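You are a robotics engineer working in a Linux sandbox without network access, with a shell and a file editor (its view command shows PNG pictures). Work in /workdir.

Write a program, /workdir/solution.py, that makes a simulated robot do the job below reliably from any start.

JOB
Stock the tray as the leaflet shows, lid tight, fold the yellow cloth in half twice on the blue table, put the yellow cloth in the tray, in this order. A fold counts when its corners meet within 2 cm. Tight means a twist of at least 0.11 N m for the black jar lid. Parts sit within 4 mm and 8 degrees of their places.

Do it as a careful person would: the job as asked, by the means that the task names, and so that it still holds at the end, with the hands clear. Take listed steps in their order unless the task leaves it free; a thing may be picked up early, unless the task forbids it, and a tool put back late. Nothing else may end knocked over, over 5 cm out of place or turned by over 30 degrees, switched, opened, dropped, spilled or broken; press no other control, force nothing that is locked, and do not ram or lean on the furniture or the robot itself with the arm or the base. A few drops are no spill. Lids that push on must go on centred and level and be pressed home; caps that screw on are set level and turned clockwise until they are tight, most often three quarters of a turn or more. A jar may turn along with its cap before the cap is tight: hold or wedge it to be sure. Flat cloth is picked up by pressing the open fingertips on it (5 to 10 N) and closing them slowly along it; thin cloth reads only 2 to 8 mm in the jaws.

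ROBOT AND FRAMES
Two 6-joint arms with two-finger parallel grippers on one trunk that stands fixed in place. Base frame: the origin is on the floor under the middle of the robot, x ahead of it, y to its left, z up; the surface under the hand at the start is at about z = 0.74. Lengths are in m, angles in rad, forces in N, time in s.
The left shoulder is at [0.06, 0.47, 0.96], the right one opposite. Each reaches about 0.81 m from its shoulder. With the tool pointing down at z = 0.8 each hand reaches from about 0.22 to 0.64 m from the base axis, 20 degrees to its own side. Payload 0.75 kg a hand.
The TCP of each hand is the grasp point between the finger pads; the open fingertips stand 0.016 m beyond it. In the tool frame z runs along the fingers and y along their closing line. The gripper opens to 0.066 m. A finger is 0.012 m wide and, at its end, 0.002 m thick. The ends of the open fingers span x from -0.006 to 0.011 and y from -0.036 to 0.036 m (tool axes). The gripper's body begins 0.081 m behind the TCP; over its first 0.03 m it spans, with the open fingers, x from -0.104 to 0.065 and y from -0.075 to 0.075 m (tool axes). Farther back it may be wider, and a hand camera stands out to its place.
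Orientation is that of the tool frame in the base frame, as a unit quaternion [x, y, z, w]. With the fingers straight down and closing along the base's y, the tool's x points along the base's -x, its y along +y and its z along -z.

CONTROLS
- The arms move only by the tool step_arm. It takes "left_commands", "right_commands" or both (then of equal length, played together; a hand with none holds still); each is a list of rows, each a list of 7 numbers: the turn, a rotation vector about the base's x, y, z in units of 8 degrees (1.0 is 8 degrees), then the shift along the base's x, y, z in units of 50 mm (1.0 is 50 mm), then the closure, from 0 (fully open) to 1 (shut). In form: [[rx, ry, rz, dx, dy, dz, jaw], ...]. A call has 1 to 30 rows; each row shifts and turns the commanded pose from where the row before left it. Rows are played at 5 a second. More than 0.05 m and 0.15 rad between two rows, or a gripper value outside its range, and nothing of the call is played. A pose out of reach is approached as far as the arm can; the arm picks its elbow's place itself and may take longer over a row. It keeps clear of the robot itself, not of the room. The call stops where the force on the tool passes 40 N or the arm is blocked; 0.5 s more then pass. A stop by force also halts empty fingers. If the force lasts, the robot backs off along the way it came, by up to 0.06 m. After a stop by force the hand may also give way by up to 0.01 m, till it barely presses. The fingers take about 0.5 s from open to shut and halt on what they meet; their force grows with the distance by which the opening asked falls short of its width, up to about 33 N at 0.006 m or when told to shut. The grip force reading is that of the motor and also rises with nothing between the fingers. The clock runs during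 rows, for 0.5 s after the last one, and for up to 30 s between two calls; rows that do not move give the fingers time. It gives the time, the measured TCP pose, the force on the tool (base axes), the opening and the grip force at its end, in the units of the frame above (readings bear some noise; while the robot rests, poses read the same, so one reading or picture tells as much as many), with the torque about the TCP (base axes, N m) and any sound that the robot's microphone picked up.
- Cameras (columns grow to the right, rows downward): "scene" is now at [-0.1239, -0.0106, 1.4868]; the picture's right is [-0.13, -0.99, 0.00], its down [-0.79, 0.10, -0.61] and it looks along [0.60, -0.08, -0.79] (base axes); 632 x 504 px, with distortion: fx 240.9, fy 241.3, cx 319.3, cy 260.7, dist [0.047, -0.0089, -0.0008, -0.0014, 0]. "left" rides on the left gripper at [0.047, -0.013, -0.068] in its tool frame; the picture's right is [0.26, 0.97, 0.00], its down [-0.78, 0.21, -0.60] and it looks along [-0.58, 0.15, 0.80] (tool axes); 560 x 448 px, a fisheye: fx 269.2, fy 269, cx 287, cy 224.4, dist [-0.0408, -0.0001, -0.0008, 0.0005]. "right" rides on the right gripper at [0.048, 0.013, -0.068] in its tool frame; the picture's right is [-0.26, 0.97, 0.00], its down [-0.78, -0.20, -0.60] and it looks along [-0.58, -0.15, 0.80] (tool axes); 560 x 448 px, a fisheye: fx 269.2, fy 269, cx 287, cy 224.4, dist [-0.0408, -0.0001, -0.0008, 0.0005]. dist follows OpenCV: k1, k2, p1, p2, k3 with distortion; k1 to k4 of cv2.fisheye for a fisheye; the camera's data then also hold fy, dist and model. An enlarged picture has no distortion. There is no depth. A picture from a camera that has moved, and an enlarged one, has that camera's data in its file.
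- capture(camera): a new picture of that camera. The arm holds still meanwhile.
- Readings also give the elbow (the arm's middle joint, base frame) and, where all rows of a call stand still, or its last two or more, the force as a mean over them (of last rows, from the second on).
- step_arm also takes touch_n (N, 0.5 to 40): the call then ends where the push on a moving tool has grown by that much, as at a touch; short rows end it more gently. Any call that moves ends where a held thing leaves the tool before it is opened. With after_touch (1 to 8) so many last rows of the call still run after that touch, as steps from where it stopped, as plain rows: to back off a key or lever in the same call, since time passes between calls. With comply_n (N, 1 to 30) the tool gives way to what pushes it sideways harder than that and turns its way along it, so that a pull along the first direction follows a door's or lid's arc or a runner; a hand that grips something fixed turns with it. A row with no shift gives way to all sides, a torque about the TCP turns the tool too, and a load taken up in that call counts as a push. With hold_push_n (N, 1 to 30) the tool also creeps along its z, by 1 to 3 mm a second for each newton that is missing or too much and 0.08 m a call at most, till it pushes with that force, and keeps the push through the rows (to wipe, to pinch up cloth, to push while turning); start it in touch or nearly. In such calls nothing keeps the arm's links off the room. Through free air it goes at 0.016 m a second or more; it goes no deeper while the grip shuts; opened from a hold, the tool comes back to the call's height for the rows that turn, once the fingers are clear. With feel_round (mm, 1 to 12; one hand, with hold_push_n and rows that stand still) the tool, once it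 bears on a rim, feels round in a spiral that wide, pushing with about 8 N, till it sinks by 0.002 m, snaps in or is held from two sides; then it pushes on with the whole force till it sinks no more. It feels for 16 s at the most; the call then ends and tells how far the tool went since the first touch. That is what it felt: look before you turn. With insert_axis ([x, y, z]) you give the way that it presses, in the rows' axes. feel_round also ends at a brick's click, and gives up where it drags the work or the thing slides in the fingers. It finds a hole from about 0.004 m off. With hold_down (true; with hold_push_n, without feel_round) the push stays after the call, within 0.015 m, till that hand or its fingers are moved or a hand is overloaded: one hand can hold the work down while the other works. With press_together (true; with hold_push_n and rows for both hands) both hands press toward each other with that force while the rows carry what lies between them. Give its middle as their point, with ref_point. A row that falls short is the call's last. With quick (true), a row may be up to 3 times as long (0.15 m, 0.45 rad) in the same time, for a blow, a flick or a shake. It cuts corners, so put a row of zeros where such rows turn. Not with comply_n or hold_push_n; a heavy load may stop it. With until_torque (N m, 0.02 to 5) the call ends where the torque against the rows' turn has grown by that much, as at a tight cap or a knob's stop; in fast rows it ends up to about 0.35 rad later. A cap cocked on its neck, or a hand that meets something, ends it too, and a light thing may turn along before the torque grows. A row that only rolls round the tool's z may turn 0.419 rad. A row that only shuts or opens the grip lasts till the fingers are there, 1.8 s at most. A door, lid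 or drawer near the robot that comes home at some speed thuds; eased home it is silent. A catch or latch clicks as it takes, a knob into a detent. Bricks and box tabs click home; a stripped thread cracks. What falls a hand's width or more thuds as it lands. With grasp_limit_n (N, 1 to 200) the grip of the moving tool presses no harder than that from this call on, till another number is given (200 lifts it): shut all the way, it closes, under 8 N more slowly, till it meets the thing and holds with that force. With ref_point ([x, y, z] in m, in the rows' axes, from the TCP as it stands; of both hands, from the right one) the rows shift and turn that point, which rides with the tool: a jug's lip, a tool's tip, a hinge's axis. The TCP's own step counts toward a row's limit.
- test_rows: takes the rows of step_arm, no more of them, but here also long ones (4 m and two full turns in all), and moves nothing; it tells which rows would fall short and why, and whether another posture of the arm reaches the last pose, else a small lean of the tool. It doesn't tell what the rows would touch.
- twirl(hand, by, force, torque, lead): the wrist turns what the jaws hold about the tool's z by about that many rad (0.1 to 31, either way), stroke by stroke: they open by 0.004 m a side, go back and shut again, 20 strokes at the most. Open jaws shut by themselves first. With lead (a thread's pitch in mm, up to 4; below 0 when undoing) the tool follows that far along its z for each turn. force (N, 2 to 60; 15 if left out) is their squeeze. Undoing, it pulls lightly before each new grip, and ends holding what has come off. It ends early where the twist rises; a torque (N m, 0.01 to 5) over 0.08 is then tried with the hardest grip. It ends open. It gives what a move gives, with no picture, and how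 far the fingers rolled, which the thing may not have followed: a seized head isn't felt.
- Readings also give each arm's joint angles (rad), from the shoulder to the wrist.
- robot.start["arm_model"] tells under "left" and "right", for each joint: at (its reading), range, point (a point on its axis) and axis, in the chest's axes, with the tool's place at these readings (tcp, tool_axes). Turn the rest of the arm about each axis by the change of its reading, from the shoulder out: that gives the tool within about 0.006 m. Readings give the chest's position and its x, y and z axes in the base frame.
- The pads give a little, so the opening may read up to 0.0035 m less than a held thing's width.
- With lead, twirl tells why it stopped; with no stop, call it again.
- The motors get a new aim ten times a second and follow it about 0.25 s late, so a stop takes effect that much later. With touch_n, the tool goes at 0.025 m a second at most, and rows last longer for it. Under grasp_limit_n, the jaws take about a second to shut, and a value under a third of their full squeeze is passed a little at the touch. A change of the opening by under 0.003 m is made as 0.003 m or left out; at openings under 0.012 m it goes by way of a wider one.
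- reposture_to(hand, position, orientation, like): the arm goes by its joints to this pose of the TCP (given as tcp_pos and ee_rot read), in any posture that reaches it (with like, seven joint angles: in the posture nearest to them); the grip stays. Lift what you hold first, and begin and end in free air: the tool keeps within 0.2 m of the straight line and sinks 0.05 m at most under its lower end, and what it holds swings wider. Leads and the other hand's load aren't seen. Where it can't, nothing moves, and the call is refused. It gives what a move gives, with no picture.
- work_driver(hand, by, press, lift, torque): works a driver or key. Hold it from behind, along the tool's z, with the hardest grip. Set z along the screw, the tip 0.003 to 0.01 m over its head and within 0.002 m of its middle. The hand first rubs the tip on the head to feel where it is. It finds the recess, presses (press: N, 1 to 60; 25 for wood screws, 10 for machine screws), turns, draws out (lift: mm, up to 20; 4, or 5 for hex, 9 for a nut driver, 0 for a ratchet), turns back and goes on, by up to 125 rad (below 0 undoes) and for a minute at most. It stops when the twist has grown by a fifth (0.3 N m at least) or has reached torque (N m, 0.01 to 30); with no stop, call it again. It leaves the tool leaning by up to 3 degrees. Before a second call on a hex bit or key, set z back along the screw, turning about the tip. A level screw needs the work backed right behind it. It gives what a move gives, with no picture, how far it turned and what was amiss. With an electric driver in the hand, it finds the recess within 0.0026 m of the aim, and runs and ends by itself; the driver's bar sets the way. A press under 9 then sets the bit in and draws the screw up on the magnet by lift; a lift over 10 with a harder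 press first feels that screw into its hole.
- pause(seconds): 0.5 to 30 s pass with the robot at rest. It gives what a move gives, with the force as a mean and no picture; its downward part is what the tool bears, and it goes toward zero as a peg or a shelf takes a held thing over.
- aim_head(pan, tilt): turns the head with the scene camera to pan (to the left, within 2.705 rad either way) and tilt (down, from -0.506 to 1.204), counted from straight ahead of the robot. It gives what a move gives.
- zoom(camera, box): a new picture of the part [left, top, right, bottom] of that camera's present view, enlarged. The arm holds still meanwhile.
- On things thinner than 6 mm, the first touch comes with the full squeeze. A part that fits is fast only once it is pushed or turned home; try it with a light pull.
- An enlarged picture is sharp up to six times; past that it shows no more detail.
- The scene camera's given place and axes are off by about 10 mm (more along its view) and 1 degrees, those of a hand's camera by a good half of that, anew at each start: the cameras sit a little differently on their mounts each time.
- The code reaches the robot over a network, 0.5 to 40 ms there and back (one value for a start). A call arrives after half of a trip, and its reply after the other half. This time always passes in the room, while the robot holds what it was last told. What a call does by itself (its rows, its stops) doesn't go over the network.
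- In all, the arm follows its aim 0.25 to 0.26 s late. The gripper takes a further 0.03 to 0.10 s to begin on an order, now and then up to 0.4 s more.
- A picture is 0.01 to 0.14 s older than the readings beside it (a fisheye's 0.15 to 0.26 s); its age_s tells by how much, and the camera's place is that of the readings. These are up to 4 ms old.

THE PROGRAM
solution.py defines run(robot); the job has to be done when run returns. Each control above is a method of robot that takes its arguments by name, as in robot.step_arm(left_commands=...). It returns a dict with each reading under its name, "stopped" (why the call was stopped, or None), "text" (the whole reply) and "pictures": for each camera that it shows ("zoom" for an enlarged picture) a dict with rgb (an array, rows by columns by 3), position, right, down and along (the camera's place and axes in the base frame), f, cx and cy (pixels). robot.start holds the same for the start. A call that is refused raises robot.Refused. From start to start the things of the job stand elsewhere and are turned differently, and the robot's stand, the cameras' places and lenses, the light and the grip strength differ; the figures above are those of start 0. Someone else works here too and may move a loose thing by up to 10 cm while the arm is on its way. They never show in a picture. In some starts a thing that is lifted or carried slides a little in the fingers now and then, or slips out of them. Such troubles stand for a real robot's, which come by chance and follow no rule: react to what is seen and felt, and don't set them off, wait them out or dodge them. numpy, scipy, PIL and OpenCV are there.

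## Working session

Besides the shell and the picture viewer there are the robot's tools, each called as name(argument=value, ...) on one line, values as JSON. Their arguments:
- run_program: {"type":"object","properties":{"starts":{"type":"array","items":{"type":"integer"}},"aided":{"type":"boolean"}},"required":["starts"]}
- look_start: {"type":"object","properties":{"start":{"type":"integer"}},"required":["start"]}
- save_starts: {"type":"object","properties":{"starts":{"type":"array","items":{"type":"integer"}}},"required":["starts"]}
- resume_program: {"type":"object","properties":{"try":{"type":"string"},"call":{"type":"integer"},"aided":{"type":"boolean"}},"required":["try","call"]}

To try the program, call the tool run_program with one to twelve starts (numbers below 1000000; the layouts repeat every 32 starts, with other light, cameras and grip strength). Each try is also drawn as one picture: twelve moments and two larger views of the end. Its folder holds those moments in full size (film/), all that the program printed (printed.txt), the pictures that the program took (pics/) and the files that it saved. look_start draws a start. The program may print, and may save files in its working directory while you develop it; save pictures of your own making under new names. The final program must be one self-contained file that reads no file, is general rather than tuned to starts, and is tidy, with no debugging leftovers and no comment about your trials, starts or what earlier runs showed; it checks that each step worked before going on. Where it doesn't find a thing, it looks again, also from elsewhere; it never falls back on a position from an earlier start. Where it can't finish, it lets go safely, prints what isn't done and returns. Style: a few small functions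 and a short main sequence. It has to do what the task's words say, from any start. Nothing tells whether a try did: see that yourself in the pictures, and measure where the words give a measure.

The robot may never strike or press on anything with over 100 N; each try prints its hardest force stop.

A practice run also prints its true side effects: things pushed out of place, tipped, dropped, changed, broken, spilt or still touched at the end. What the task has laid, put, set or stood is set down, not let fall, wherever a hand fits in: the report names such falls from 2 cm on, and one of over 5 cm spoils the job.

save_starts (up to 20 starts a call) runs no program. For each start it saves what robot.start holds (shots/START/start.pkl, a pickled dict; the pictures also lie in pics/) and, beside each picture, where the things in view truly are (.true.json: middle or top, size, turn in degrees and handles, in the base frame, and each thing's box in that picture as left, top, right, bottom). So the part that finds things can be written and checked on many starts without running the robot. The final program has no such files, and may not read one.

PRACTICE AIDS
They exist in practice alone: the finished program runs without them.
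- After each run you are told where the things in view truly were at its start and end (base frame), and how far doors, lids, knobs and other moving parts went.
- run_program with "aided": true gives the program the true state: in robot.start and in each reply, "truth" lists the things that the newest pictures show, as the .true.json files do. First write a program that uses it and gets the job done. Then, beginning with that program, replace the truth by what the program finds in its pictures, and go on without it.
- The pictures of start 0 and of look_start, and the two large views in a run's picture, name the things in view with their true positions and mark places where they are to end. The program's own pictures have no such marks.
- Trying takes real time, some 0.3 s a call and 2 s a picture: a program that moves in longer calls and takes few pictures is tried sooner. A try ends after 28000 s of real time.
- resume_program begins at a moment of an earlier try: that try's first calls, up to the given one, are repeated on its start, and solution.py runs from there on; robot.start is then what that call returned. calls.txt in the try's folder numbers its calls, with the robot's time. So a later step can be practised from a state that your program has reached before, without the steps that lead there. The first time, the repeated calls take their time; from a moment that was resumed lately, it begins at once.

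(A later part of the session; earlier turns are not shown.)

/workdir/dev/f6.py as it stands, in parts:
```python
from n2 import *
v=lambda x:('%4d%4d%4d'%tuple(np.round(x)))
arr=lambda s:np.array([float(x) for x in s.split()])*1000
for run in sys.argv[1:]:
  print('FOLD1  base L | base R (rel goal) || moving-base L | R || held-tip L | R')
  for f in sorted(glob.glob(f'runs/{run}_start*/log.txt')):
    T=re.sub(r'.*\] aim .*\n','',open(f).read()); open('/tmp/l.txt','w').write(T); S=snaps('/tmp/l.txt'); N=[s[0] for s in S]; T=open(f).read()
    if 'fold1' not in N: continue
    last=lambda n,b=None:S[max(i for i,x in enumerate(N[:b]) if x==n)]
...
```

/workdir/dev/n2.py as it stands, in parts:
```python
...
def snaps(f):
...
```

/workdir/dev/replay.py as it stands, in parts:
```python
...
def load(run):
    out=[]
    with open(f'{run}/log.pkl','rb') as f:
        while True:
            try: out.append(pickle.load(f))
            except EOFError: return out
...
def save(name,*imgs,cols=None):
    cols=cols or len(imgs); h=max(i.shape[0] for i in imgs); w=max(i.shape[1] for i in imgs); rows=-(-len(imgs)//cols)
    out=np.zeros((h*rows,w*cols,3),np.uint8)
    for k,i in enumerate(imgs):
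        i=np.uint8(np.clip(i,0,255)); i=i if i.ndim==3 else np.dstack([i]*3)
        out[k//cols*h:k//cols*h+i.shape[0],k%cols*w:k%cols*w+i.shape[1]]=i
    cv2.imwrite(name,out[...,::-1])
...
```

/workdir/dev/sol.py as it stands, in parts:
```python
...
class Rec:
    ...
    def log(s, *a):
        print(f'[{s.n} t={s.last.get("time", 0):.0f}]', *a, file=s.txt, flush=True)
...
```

```bash
cd /workdir; cat dev/snapn.py; python3 dev/snapn.py 043 6 0.45 fold1,turned,gathered,lay,held,fold2 172 176 177 180 175
```

```text
import sys,glob,cv2,numpy as np,re
# snapn.py run cols scale names(comma) starts...
run,cols,scale,names=sys.argv[1],int(sys.argv[2]),float(sys.argv[3]),sys.argv[4].split(','); imgs=[]
for s in sys.argv[5:]:
    s,_,rng=s.partition(':'); lo,hi=map(int,rng.split('-')) if rng else (0,1e9)
    d=f'/workdir/runs/{run}_start{s}'
    for l in open(d+'/log.txt'):
        m=re.match(r'\[(\d+) t=(\d+)\] snap (\w+)',l)
        if m and m.group(3) in names and lo<=int(m.group(1))<=hi:
            i=cv2.imread(f'{d}/{int(m.group(1)):04d}_snap.png'); i=cv2.resize(i,None,fx=scale,fy=scale,interpolation=cv2.INTER_AREA); cv2.putText(i,s,(4,i.shape[0]-6),0,0.7,(0,255,255),2); imgs.append(i)
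h=max(i.shape[0] for i in imgs); w=max(i.shape[1] for i in imgs); out=np.zeros((h*-(-len(imgs)//cols),w*cols,3),np.uint8)
for k,i in enumerate(imgs): out[k//cols*h:k//cols*h+i.shape[0],k%cols*w:k%cols*w+i.shape[1]]=i
cv2.imwrite('/tmp/m.png',out); print(out.shape,len(imgs))
(1816, 1704, 3) 45
```

View /tmp/m.png

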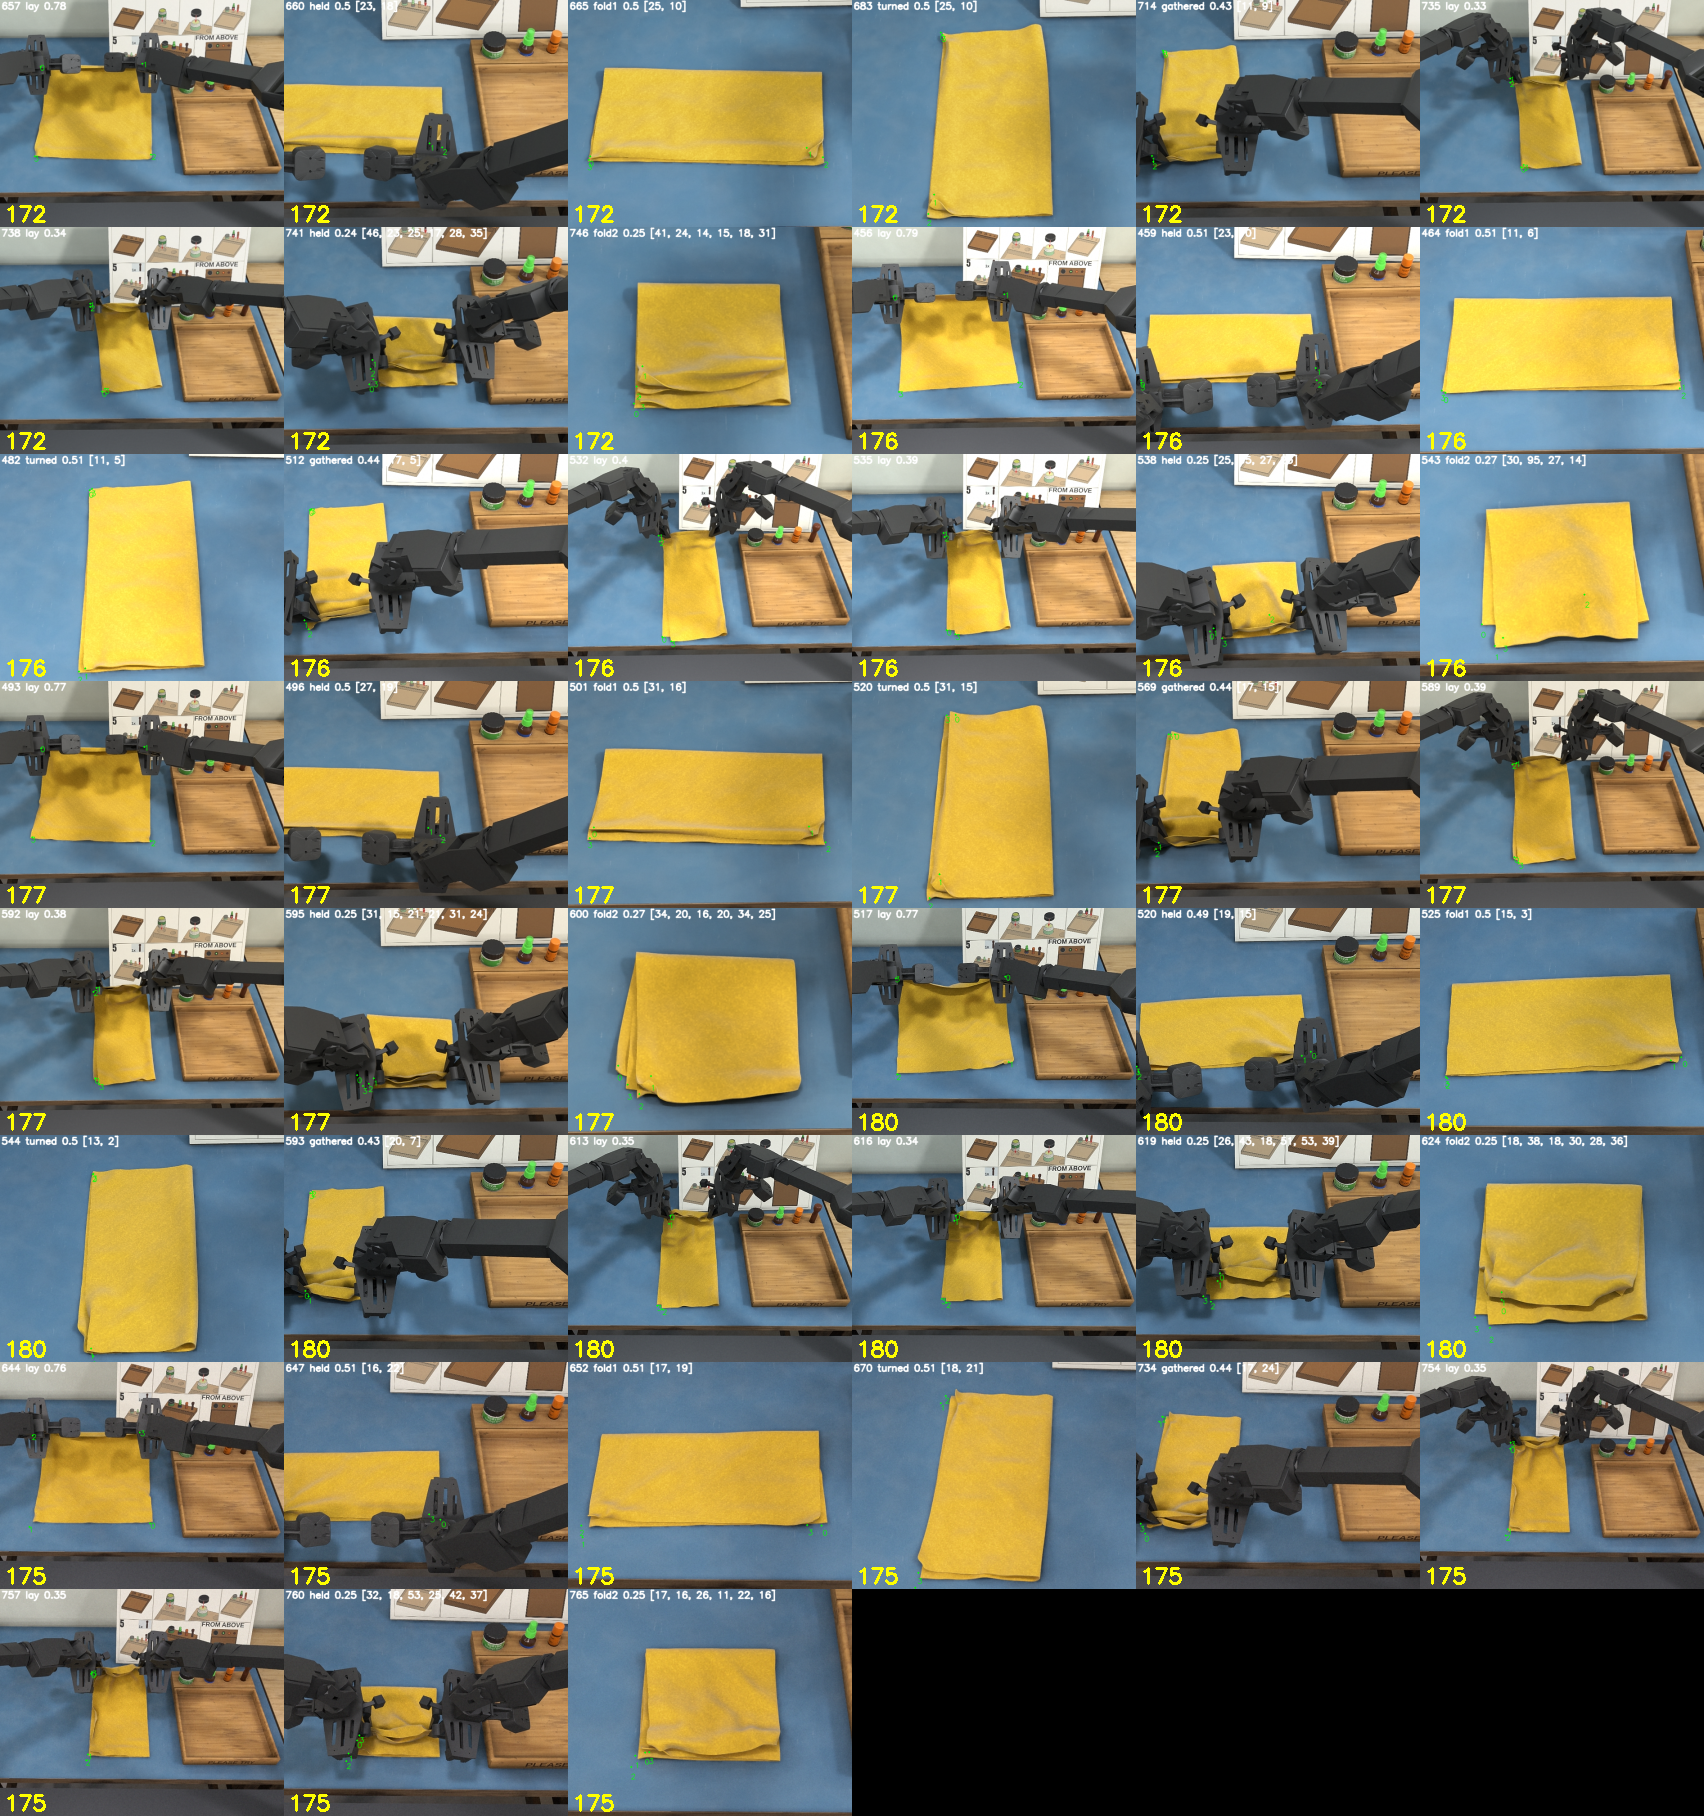

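```bash
cd /workdir; ls -lt --time-style=+%d_%H:%M exp | awk '{print $6,$7,$5}' | tr '\n' ';'; echo; ls -d /tmp/src_* /tmp/sol_*; ls -ld --time-style=+%d_%H:%M runs/*/ | awk '{split($7,a,"[/_]"); t[a[2]]=$6; n[a[2]]++} END{for(k in t) print k,t[k],n[k]}' | sort | tr '\n' ';'; grep -l -i "middle\|centre pinch\|drape" exp/*.py; cat NOTES* 2>/dev/null | head -40; ls
```

```text
  ;27_07:26 hang.py 1769;27_07:25 full.py 23;27_06:08 both.py 1116;27_04:48 lid.py 2706;27_02:37 fold3.py 2735;27_02:03 cloth5.py 5527;27_01:26 cloth4.py 884;27_00:32 cloth3.py 855;27_00:23 lay.py 2161;27_00:18 gentle.py 1500;27_00:06 iron.py 1049;26_23:52 fold2.py 101;26_23:23 cloth2.py 578;26_22:46 twopress.py 506;26_21:34 crease.py 1603;26_19:56 fold1.py 835;26_18:21 cloth1.py 1680;26_18:02 stock.py 1096;26_17:41 survey.py 432;26_17:28 cal.py 1146;
/tmp/sol_042.py
/tmp/src_040
/tmp/src_041
/tmp/src_042
002 26_16:52 1;004 26_16:58 1;005 26_16:59 1;006 26_17:06 1;007 26_17:13 3;008 26_17:20 2;009 26_17:33 3;010 26_17:45 12;011 26_17:56 3;012 26_18:17 2;013 26_18:27 7;014 26_18:42 8;015 26_19:22 8;016 26_19:40 8;017 26_20:13 1;018 26_20:28 1;019 26_20:39 1;020 26_21:17 12;021 26_21:47 1;022 26_22:18 12;023 26_22:47 1;024 26_23:04 12;025 26_23:45 12;026 27_00:02 1;027 27_00:05 1;028 27_00:16 1;029 27_00:21 1;030 27_00:25 1;031 27_01:08 12;032 27_01:44 12;033 27_02:26 12;034 27_03:08 1;035 27_03:19 1;036 27_03:30 1;037 27_03:46 1;038 27_03:51 1;039 27_04:20 12;040 27_04:57 12;041 27_05:29 12;042 27_06:41 12;043 27_08:00 12;exp/cloth3.py
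build.py
dev
exp
mont.py
pics
runs
shots
solution.py
src
start0
tab.py
```

```bash
cd /workdir; for f in cloth3 cloth4 fold3 crease twopress iron gentle; do echo "#### $f"; cat exp/$f.py; done | cut -c1-220; ls -ld --time-style=+%d_%H:%M runs/043*/ | awk '{print $6,$7}' | tr '\n' ' '
```

```text
#### cloth3
VARIANT={'limit':640,'rub':0,'middle':0}
def run(robot):
    robot=Rec(robot); b=Bench(robot); seed=int(robot.start['left_tcp_pos'][0]*1e4)+int(robot.start['right_tcp_pos'][1]*1e4)
    b.park(); b.find_tray(); b.calibrate(); b.map_table(); clear_table(b); b.park()
    checkpoint(b,'clear'); done=0
    for attempt in range(8):
        VARIANT['middle']=(seed+done)%2; VARIANT['rub']=(seed//2+attempt)%2; trace('variant',VARIANT)
        try:
            o=first_fold(b); checkpoint(b,'fold1'); done+=1; o=second_fold(b,o); checkpoint(b,'fold2')
            if robot.last['time']>VARIANT['limit']-110: stow(b,o); b.park(); snap(b,'end'); return
        except Trouble as e:
            print(e); trace('trouble',e); snap(b,'trouble')
            if robot.last['time']>VARIANT['limit']: return
            try: put_down(b)
            except Trouble: pass
#### cloth4
VARIANT={'limit':420,'iron':0}
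def run(robot):
    robot=Rec(robot); b=Bench(robot); seed=int(robot.start['left_tcp_pos'][0]*1e4)+int(robot.start['right_tcp_pos'][1]*1e4)
    b.park(); b.find_tray(); b.calibrate(); b.map_table(); clear_table(b); b.park()
    checkpoint(b,'clear')
    for attempt in range(8):
        VARIANT['iron']=int(seed%4>0); trace('variant',VARIANT)
        try:
            o=first_fold(b); checkpoint(b,'fold1')
            if VARIANT['iron']: crease(b,o)
            o=turn_strip(b,o); checkpoint(b,'turned'); o=second_fold(b,o); checkpoint(b,'fold2'); o=pat(b,o); checkpoint(b,'patted')
            stow(b,o); b.park(); snap(b,'end'); return
        except Trouble as e:
            print(e); trace('trouble',e); snap(b,'trouble')
            if robot.last['time']>VARIANT['limit']-100: return
            try: put_down(b)
            except Trouble: pass
#### fold3
VARIANT={'limit':4000,'span':0.049,'inset':0.026,'stow':0.04,'e':0.0}
def second_fold(bench, outline):
    left,right=bench.arms
    end, insets = outline.end(-bench.desk[:3, 0], 0.25), (VARIANT['inset'], 0.013)
    ahead=bearing(end.pose[:3, 0]) + 180
    trace("strip", round(outline.share, 3), round(end.width, 3), round(end.flaw, 3), round(bearing(end.pose[:3, 0])), end.pose[:3, 3].round(4))
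    SPANS[2]=VARIANT['span']
    if not pinch(bench,left,best_pinching(bench, left, [outline.on_end(end, 1, insets[0])], [ahead+90],(0,-6))): raise Trouble('missed')
    left.move(tool(fingertips(left),ahead+90,-26)@frame(-TIPS),speed=0.15)
    SPANS[2]=0.049
    if not pinch(bench,right,best_pinching(bench, right, [outline.on_end(end, -1, insets[1])], [ahead-90],(-8,-14,-20,-26))): raise Trouble('missed')
    span = min(length((fingertips(left) - fingertips(right))@end.pose[:3,1:2]) + 0.004, SIDE/2-sum(insets))
    grips={arm: tool((0, arm.sign * span / 2, 0), 90*arm.sign,-18) for arm in bench.arms}
    snap(bench, "gathered")
    lay_over_edge(bench,grips,aside(bench, -0.01, 0.115),0.285)
    v=bench.look(bench.spot(0.05,aside(bench, -0.01, 0.115)),0.09); trace('laid',(0,),cloth_truth(),[a.width for a in bench.arms]); draw('laid',v.rgb)
    global SPRING
    SPRING=0.014
    grips[left]=frame((VARIANT['span']-0.049,0,0))@grips[left]
    outline = fold_back(bench, grips, 2, lambda end: end.width / 2 - insets[0] - 0.005 - grips[left][1, 3])
    snap(bench, "fold2", outline)
    return outline
def stow(bench, outline):
    arm, end = bench.right, outline.end(bench.desk[:3, 0])
    spot = outline.on_end(end, 1, end.width / 2); SPANS[4]=VARIANT['stow']
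    if not pinch(bench, arm, best_pinching(bench, arm, [spot], [bearing(spot.out) + 90], (12, 20, 28))): raise Trouble('missed')
    snap(bench,'stow1')
    well, height = bench.tray.pose @ frame((*Tray.WELL, 0)), 0.05
    (x, y, _), yaw = apply(inv(well), spot.at - SIDE / 4 * spot.out), np.radians(wrapped(bearing(spot.out) - bearing(well[:3, 0])))
    way = [frame((x - x * np.sin(a), y + x - x * np.cos(a), height), (yaw * (1 - a / 1.57) - a) * UP) for a in np.linspace(0, 1.57, 6)]
    way += [frame((0, y, z), -1.57 * UP) for y, z in ((0.03, height), (-0.005, 0.02))]
    g={arm: tool((SIDE / 4 - SPANS[4]+0.008, 0, 0), 90, 12)}
    for part in (way[:6],way[6:7],way[7:]):
        carry(g, [well @ pose for pose in part], 0.08); snap(bench,'stow2')
    release(arm, width=0.05)
def run(robot):
    b=resumed(robot); trace('variant',VARIANT)
    try:
        o=see_cloth(b,2); snap(b,'turned',o); o=second_fold(b,o); checkpoint(b,'fold2')
        stow(b,o); b.park(); snap(b,'end')
    except Trouble as e:
        print(e); trace('trouble',e); snap(b,'trouble')
#### crease
VARIANT={}
def corners(): return np.array(truth('yellow cloth')['own_corners'])
def shot(b,name,at,r=0.06):
    v=b.look(np.array(at),r); img=np.uint8(v.rgb).copy()
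    cv2.putText(img,f'{REC.n} {name}',(3,25),0,0.8,(255,255,255),2,cv2.LINE_AA); draw('snap',img)
    trace('shot',name,np.round(corners()*1000).astype(int).tolist())
def poke(b,arm,at,heading,force=8):
    arm.closure=1.0
    pose=tool(level(at),heading)@frame(-TIPS)
    arm.move(raised(pose,0.035)); arm.move(raised(pose,0.006),speed=0.08); arm.press(force); arm.move(raised(pose,0.035))
def run(robot):
    b=resumed(robot); L,R=b.arms
    release(L); b.park()
    o=see_cloth(b); c=corners(); mid=c.mean(0)
    shot(b,'c1 before',c[1]); shot(b,'c0 before',c[0])
    b.travel(R,tool(level(c[1],0.06),0))
    inward=unit((mid-c[1])*[1,1,0])
    poke(b,R,c[1]+0.008*inward,0); b.park(R); shot(b,'c1 poked tip',c[1])
    b.travel(R,tool(level(c[1],0.06),0))
    for d in (0.018,0.03): poke(b,R,c[1]+d*inward,0,15)
    b.park(R); shot(b,'c1 poked more',c[1])
    # fresh places on the near edge
    o=see_cloth(b); end=o.end(-b.desk[:3,0],0.06); out=end.pose[:3,0]
    for arm,y,bite,wait in ((L,-0.148,0.016,0),(L,-0.07,0.022,0),(R,0.0,0.032,0),(R,0.07,0.012,0)):
        BITES[1]=bite
        o=see_cloth(b); end=o.end(-b.desk[:3,0],0.06); out=end.pose[:3,0]
        at=apply(end.pose,(0,y,0)); ok=pinch(b,arm,o.spot(at,out))
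        arm.move(raised(arm.pose,0.03)); trace('held',bite,arm.width)
        arm.move(raised(arm.pose,-0.043),speed=0.08)
        release(arm); b.park(arm); shot(b,f'bite {bite}',at)
    shot(b,'all',mid,0.2)
#### twopress
VARIANT={}
def run(robot):
    robot=Rec(robot); b=Bench(robot)
    together({b.left:[tool((0.3,0.2,0.80),0,20)], b.right:[tool((0.3,-0.06,0.785),0,0)]})
    for k in range(3):
        try:
            rows=[[0,0,0,0,0,0,0.3]]*5 if k<2 else [[0,0,0,0,0.08,0,c] for c in (0.45,0.6,0.75,0.9,1)]+[[0,0,0,0,0,0,1]]*3
            r=robot.step_arm(left_commands=rows,right_commands=rows,hold_push_n=7,insert_axis=[0,0,-1])
            print(r['text'][:900])
        except robot.Refused as e: print('refused',e)
#### iron
VARIANT={'limit':4000}
def shot(b,k,name):
    b.left.move(raised(b.left.pose,0.0)); c=np.array(truth('yellow cloth')['own_corners'])[k]
    v=b.look(c,0.07); draw('snap',v.rgb); trace(name,cloth_truth())
def run(robot):
    b=resumed(robot); b.park(); see_cloth(b); arm=b.left
    for k in (1,0):
        cs=np.array(truth('yellow cloth')['own_corners']); c=cs[k]; out=unit(level(c)-level(cs.mean(0)))
        shot(b,k,'before')
        arm.closure=1.0
        hd=bearing(out)+180 if k==1 else bearing(out)
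        hd=wrapped(hd)
        pose=lambda far,z: reaching(arm,tool(level(c+far*out,z),hd))
        b.travel(arm,arm.within_reach(pose(-0.012,0.06))); arm.lower(pose(-0.012,0.004)); arm.press(10,arm.rest(10)); arm.move(pose(-0.012,0.05),pose(-0.012,0.2)); b.park(arm)
        shot(b,k,'pressed')
        b.travel(arm,arm.within_reach(pose(-0.05,0.06))); arm.move(pose(-0.05,0.02)); arm.move(pose(-0.05,0.006),speed=0.05); arm.move(pose(0.02,0.005),speed=0.05);  arm.move(pose(0.02,0.05),pose(0,0.2)); b.park(arm)
        shot(b,k,'stroked')
#### gentle
VARIANT={'limit':4000}
def shot(b,k,name):
    b.left.play(b.left.rest()); c=np.array(truth('yellow cloth')['own_corners'])[k]
    v=b.look(c,0.07); draw('snap',v.rgb); trace(name,cloth_truth())
def sweep2(arm,pick,end):
    down=arm.way(-UP).tolist()
    arm.play(arm.rest(5),hold_push_n=7,insert_axis=down)
    step=arm.nudge(-pick.spot.out*(arm.width/2+0.004)/6)[:6]
    closures,arm.closure,arm.drive[1]=np.linspace(arm.closure,end,7)[1:],end,1
    arm.play([step+[float(c)] for c in closures]+arm.rest(3),hold_push_n=7,insert_axis=down)
    trace('swept',arm.width,arm.reply[arm.side+'_grip_force'])
def run(robot):
    b=resumed(robot); b.park(); o=see_cloth(b); arm=b.right
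    shot(b,2,'before')
    tip=min(o.tips(),key=lambda t:length(t.at-o.corners[3]))
    spot=min(o.spots(tip),key=lambda s:s.out[0]); pick=best_pinching(b,arm,[spot])
    for end in (1-0.006/OPEN,1-0.003/OPEN,1.0):
        arm.closure=1-pick.span/OPEN
        b.travel(arm,raised(pick.pose,0.03)); arm.lower(raised(pick.pose,0.005)); sweep2(arm,pick,end)
        arm.move(shifted(pick.pose,(0.03,0.03,0.09))); arm.play(arm.rest(30)); b.look(); trace('lifted',arm.width,arm.reply[arm.side+'_grip_force'],cloth_truth()); arm.play(arm.rest(30))
        arm.move(shifted(pick.pose,(-0.005,0,0.01)),speed=0.1); release(arm); b.park(arm); shot(b,2,'after')
        o=see_cloth(b); tip=min(o.tips(),key=lambda t:length(t.at-o.corners[3]))
        spot=min(o.spots(tip),key=lambda s:s.out[0]); pick=best_pinching(b,arm,[spot])
27_08:03 runs/043_start163/ 27_07:59 runs/043_start171/ 27_08:05 runs/043_start172/ 27_08:07 runs/043_start175/ 27_07:57 runs/043_start176/ 27_08:02 runs/043_start177/ 27_07:57 runs/043_start178/ 27_07:59 runs/043_start180/ 27_08:14 runs/043_start181/ 27_08:12 runs/043_start184/ 27_08:00 runs/043_start185/ 27_08:00 runs/043_start186/ 
```

```bash
cd /workdir; cat > dev/f7.py <<'E'
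from n2 import *
v=lambda x:('%4d%4d%4d'%tuple(np.round(x)))
for run in sys.argv[1:]:
  for f in sorted(glob.glob(f'runs/{run}_start*/log.txt')):
    T=re.sub(r'.*\] aim .*\n','',open(f).read()); open('/tmp/l.txt','w').write(T); S=snaps('/tmp/l.txt'); N=[s[0] for s in S]
    for k1 in [i for i,x in enumerate(N) if x=='fold1']:
      last=lambda n,b=None:S[max(i for i,x in enumerate(N[:b]) if x==n)]
      lay=last('lay',k1)[1]; o=np.argsort(lay[:,0]); b=o[:2][np.argsort(-lay[o[:2],1])]; m=o[2:][np.argsort(-lay[o[2:],1])]
      c=S[k1][1]; h=last('held',k1); n=N[:k1].count('spread')
      print(f.split('/')[1].replace('_start',' ').ljust(8),'steps %2d'%n,'base w %d z %2d %2d'%(np.linalg.norm((c[b[0]]-c[b[1]])[:2]),c[b[0],2]-740,c[b[1],2]-740),'moving w %d'%np.linalg.norm((c[m[0]]-c[m[1]])[:2]),'||',v(c[m[0]]-c[b[0]]),v(c[m[1]]-c[b[1]]),'|| held-tip',v(h[1][m[0]]-h[2]['left']),v(h[1][m[1]]-h[2]['right']),'|| fin',v(c[m[0]]-h[2]['left']),v(c[m[1]]-h[2]['right']),'span %d'%np.linalg.norm(h[2]['left']-h[2]['right']))
E
python3 dev/f7.py 039 040 041 042 043
cat > dev/corner1.py <<'E'
from replay import *
import re
imgs=[]
for s in sys.argv[2:]:
    run=f'runs/{sys.argv[1]}_start{s}'; T=open(run+'/log.txt').read(); T1=T[:T.index('snap fold1')]; log={e[0]:e for e in load(run)}
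    n=int(re.findall(r'\[(\d+) t=\d+\] spot right',T1)[-1]); m=re.findall(r'\[(\d+) t=\d+\] pinch right(.*)',T1)[-1]; print(s,m[1][:150]); print('   ',re.findall(r'\] (sweep right.*)',T1)[-1],re.findall(r'\] (off.*)',T1)[-1])
    k=int(re.findall(r'\[(\d+) t=\d+\] snap fold1',T)[0])
    for q in (n,int(m[0])): imgs.append(cv2.imread(f'{run}/p{q:04d}_right.png')[110:390,150:430,::-1].copy())
    imgs.append(cv2.imread(f'{run}/p{k:04d}_zoom.png')[200:480,352:,::-1].copy()); cv2.putText(imgs[-1],s,(3,20),0,0.7,(255,255,255),2)
save('/tmp/m.png',*imgs,cols=6)
E
python3 dev/corner1.py 043 163 172 175 177 181 171 185 186
```

```text
039 66   steps  6 base w 297 z  3 10 moving w 303 ||    5  -5  14   -6 -11  10 || held-tip   -3   2  17    1 -14  12 || fin  -18   9   7   -8 -16   8 span 278
039 67   steps  7 base w 311 z  1  1 moving w 306 ||    9   4   6   -2   9  12 || held-tip   -5  12   2   -6  -5   4 || fin  -15  14  -2  -17  -2   3 span 290
039 69   steps  3 base w 306 z  7 10 moving w 311 ||   11  13   2   -4   8   8 || held-tip   -1  13   1   -2  -4   9 || fin   -7  14  -2   -8  -3   4 span 294
039 76   steps  4 base w 313 z 12  2 moving w 310 ||    3   5  -5  -10   8   2 || held-tip    1  14   8    3  -4  -1 || fin   -9  13  -3  -12  -3  -8 span 294
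039 82   steps  3 base w 311 z  1  3 moving w 304 ||    9   1  14    0   9   3 || held-tip   -1   9   9   -2  -7   8 || fin   -7  11   7  -11 -11  -6 span 281
039 83   steps  9 base w 311 z 10  5 moving w 304 ||   -2  -3  13   -3   4  11 || held-tip    0  13  13    0  -2  15 || fin  -13   8  14  -18  -7   3 span 289
039 85   steps  4 base w 306 z  8  3 moving w 307 ||    5   1   5   -2   0  14 || held-tip   -5  10  12   -4  -8   6 || fin  -22  10   2  -11  -5   5 span 292
039 91   steps  4 base w 310 z  1  5 moving w 307 ||   -7   0   9   -2   3   9 || held-tip    0  13   8    7  -3   9 || fin  -14  11  -2   -2  -4   4 span 292
041 128  steps  5 base w 314 z  2  1 moving w 309 ||   11  -2   1    6   3  18 || held-tip    0  14   0   -5 -11  12 || fin   -6  12  -6  -14  -6  10 span 291
041 129  steps  5 base w 297 z  1  2 moving w 305 ||  -12   9   5    2   1   2 || held-tip   -8  13   7   -8   3  10 || fin  -17  10  -4  -20  -2  -6 span 293
041 130  steps  5 base w 313 z  2  5 moving w 310 ||   -3  -1  13   -2   2   7 || held-tip  -13   7  12   -5 -10   6 || fin  -16  10   4  -16  -8   2 span 292
041 132  steps  5 base w 309 z  7  2 moving w 308 ||   -3   2   3    2   3   6 || held-tip   -1  15   5   -3 -10   8 || fin  -19  11   2   -7 -12  -2 span 285
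041 134  steps 11 base w 309 z  1  3 moving w 305 ||   12   1  13   -5   5  13 || held-tip   -5   4  10   -4  -9  10 || fin   -9   7   3   -7  -7   5 span 291
041 135  steps  4 base w 313 z  5  1 moving w 306 ||   -8  -4   5    8   3   2 || held-tip   -9  14   6   -8 -16   2 || fin  -23  13  -2  -13 -17  -7 span 276
041 137  steps  9 base w 310 z 10  1 moving w 305 ||    1   5   5    8  10   5 || held-tip   -4  10   2    2  -1  -2 || fin  -11  12   6   -1   0  -3 span 293
041 141  steps  4 base w 310 z  1  1 moving w 311 ||   17   6   4    1   5   5 || held-tip    5  10   1  -11  -4  10 || fin   -4   7  -4  -22  -8  -5 span 296
042 115  steps  4 base w 315 z  1  1 moving w 308 ||    6  -8   2    4  -1   8 || held-tip   -7  24  -1   -7 -32  -3 || fin  -13  18  -5  -18 -35   0 span 255
042 118  steps 10 base w 308 z  7 14 moving w 302 ||   15  -3   8  -11   2   6 || held-tip   -8  20   6  -15 -17  12 || fin  -19  20   8  -20 -19  11 span 263
042 128  steps  5 base w 305 z 19  8 moving w 293 ||  -10  -9 -18   19   2  12 || held-tip   -4  25  -3   -1 -19  13 || fin   -6  27  -7  -10 -23  12 span 243
042 129  steps  4 base w 317 z  9  1 moving w 294 ||  -10 -10   2    4  13  17 || held-tip  -10  20  12   -9 -18   7 || fin  -25  20   4  -12 -14   9 span 260
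042 130  steps  4 base w 311 z  1  1 moving w 299 ||  -11  -7  10    4   5   2 || held-tip   -5  23   7  -13 -17   6 || fin  -21  22   3  -19 -23  -3 span 254
042 132  steps 16 base w 314 z  2  1 moving w 299 ||   10  -9   3    3   6   2 || held-tip   -2  17  -2   -1 -23   0 || fin  -12  17  -3   -4 -22  -5 span 260
042 134  steps  4 base w 315 z  1  1 moving w 308 ||   -7  -6   8   14   1   3 || held-tip   -5  20   7   -2 -22  -3 || fin  -21  21  -1   -6 -24  -4 span 263
042 135  steps  3 base w 315 z  1  7 moving w 312 ||   13   1   2   15   4  -3 || held-tip   -9  23  -2   -7 -20  -3 || fin  -12  26  -5  -10 -22  -4 span 264
042 136  steps  5 base w 299 z  1 12 moving w 297 ||   11  -6   3  -13  -6  -8 || held-tip   -9  18   6   -1 -28   1 || fin  -11  16  -3   -5 -30  -5 span 251
042 142  steps  4 base w 307 z  4  1 moving w 308 ||   -1   9  -1    2   8   2 || held-tip  -11  25  -2   -1 -13  -5 || fin  -18  25  -6  -15 -17  -4 span 266
043 163  steps  5 base w 316 z  1  1 moving w 297 ||    7  -2   8   13  17   3 || held-tip   -8   8   3   -2   3   0 || fin  -24   8  -1   -7   3  -5 span 292
043 171  steps  4 base w 314 z  1  6 moving w 300 ||   10  -1   2   -2  13  -5 || held-tip    0  12   2    6   1   1 || fin   -9  17  -7  -11   3 -10 span 286
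043 172  steps  5 base w 313 z  1  8 moving w 288 ||    0  -4   9   10  21   9 || held-tip   -1  14   5    7  11   2 || fin  -15   8  -1    4   9   7 span 289
043 175  steps  5 base w 316 z  1  3 moving w 297 ||    9   0  15    1  19   0 || held-tip  -20  21   4  -10  20   4 || fin  -25  16   7  -18  18  -7 span 299
043 176  steps  4 base w 318 z  1  1 moving w 313 ||   -4  -5   1    8   0   7 || held-tip   -1  16   1   -5 -14   6 || fin   -5  13  -8  -16 -16  -2 span 284
043 177  steps  5 base w 317 z  1  1 moving w 291 ||   15  -4   3   15  22  16 || held-tip    6  12  -1    4  11   2 || fin    0   8  -5    5  10   7 span 293
043 178  steps  4 base w 306 z  1  8 moving w 309 ||   11   7   5    1   4  -1 || held-tip   -2  11   0  -10  -3   8 || fin  -22  10  -4  -14  -2  -1 span 297
043 180  steps  3 base w 299 z  2  1 moving w 314 ||    0   1   3    4 -14   2 || held-tip  -10   7   7    0 -11  -1 || fin  -12   7  -6   -7 -12  -7 span 295
043 181  steps 11 base w 310 z  1  2 moving w 298 ||    0   7  12    6  19   1 || held-tip  -12  16   7   -2   5  -1 || fin  -19  15   2  -11   6  -6 span 289
043 185  steps  4 base w 314 z  5  5 moving w 310 ||    4   0   2    2   4   2 || held-tip   -3   2   9   -6  -7   5 || fin   -8   5  -2  -19  -9  -3 span 296
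043 186  steps  4 base w 311 z  1  1 moving w 306 ||    4   5  12    9  10   4 || held-tip   -5   7   4    1  -8  -1 || fin  -17  13   3   -7  -8  -4 span 285
163  [ 0.4179 -0.1408  0.742 ] -170 [ 0.1  -0.33 -0.94] width 0.0013 0 tips [ 0.4417 -0.1423  0.7459] truth ([[0.542, -0.113, 0.749], [0.574, 0.177, 0.749
    sweep right 0.0013 moved [17.4  6.   0.2] of 15 [-2.6 -1.7  8.5]  off [ 3.4  0.4 -0.7]
172  [ 0.28   -0.0662  0.742 ] 174 [ 0.04 -0.   -1.  ] width 0.0016 0 tips [ 0.3066 -0.0723  0.7449] truth ([[0.338, 0.224, 0.757], [0.314, -0.062, 0.746]
    sweep right 0.0067 moved [16.2 -4.8  0.9] of 15 [-4.8 -5.2  8.2]  off [ 3.3 -3.2 -0.1]
175  [ 0.4006 -0.1544  0.742 ] -173 [ 0.08 -0.34 -0.94] width 0.0019 0 tips [ 0.4271 -0.1593  0.7488] truth ([[0.532, -0.125, 0.745], [0.593, 0.177, 0.752
    sweep right 0.0019 moved [15.5  0.6  0.4] of 15 [-7.4 -7.4 10.5]  off [2.6 0.  0.5]
177  [ 0.2902 -0.0811  0.742 ] 176 [ 0.04 -0.   -1.  ] width 0.0016 0 tips [ 0.3147 -0.0857  0.7453] truth ([[0.339, 0.215, 0.751], [0.319, -0.075, 0.745]
    sweep right 0.007 moved [15.  -3.9  0.7] of 15 [-5.5 -4.1 10.6]  off [ 1.7 -2.5 -0.2]
181  [ 0.3362 -0.1323  0.742 ] -170 [ 0.1  -0.33 -0.94] width 0.0017 0 tips [ 0.3635 -0.1342  0.75  ] truth ([[0.573, -0.079, 0.769], [0.585, 0.18, 0.763]
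    sweep right 0.0043 moved [16.8  5.2  0.3] of 15 [-3.4 -2.2 10.1]  off [3.1 0.7 0.3]
171  [ 0.2769 -0.0884  0.742 ] 179 [ 0.04 -0.   -1.  ] width 0.0017 0 tips [ 0.3024 -0.0921  0.747 ] truth ([[0.598, -0.107, 0.75], [0.308, -0.092, 0.748]
    sweep right 0.0017 moved [17.7 -1.6  0.4] of 15 [-7.  -8.2  9.3]  off [ 2.6 -2.7 -0.6]
185  [ 0.283 -0.095  0.742] -180 [ 0.04  0.   -1.  ] width 0.0017 0 tips [ 0.3056 -0.0964  0.747 ] truth ([[0.603, 0.199, 0.741], [0.307, 0.198, 0.758], [
    sweep right 0.0036 moved [15.4 -2.5  0.3] of 15 [-5.6 -3.3  8.8]  off [0.9 0.5 1.3]
186  [ 0.2894 -0.0611  0.742 ] 174 [ 0.04 -0.   -1.  ] width 0.0022 0 tips [ 0.3162 -0.0637  0.7483] truth ([[0.589, -0.111, 0.753], [0.629, 0.186, 0.756]
    sweep right 0.0022 moved [18.3 -4.   0.6] of 15 [-4.3 -4.1  9.8]  off [ 4.2 -0.5  1.2]
```

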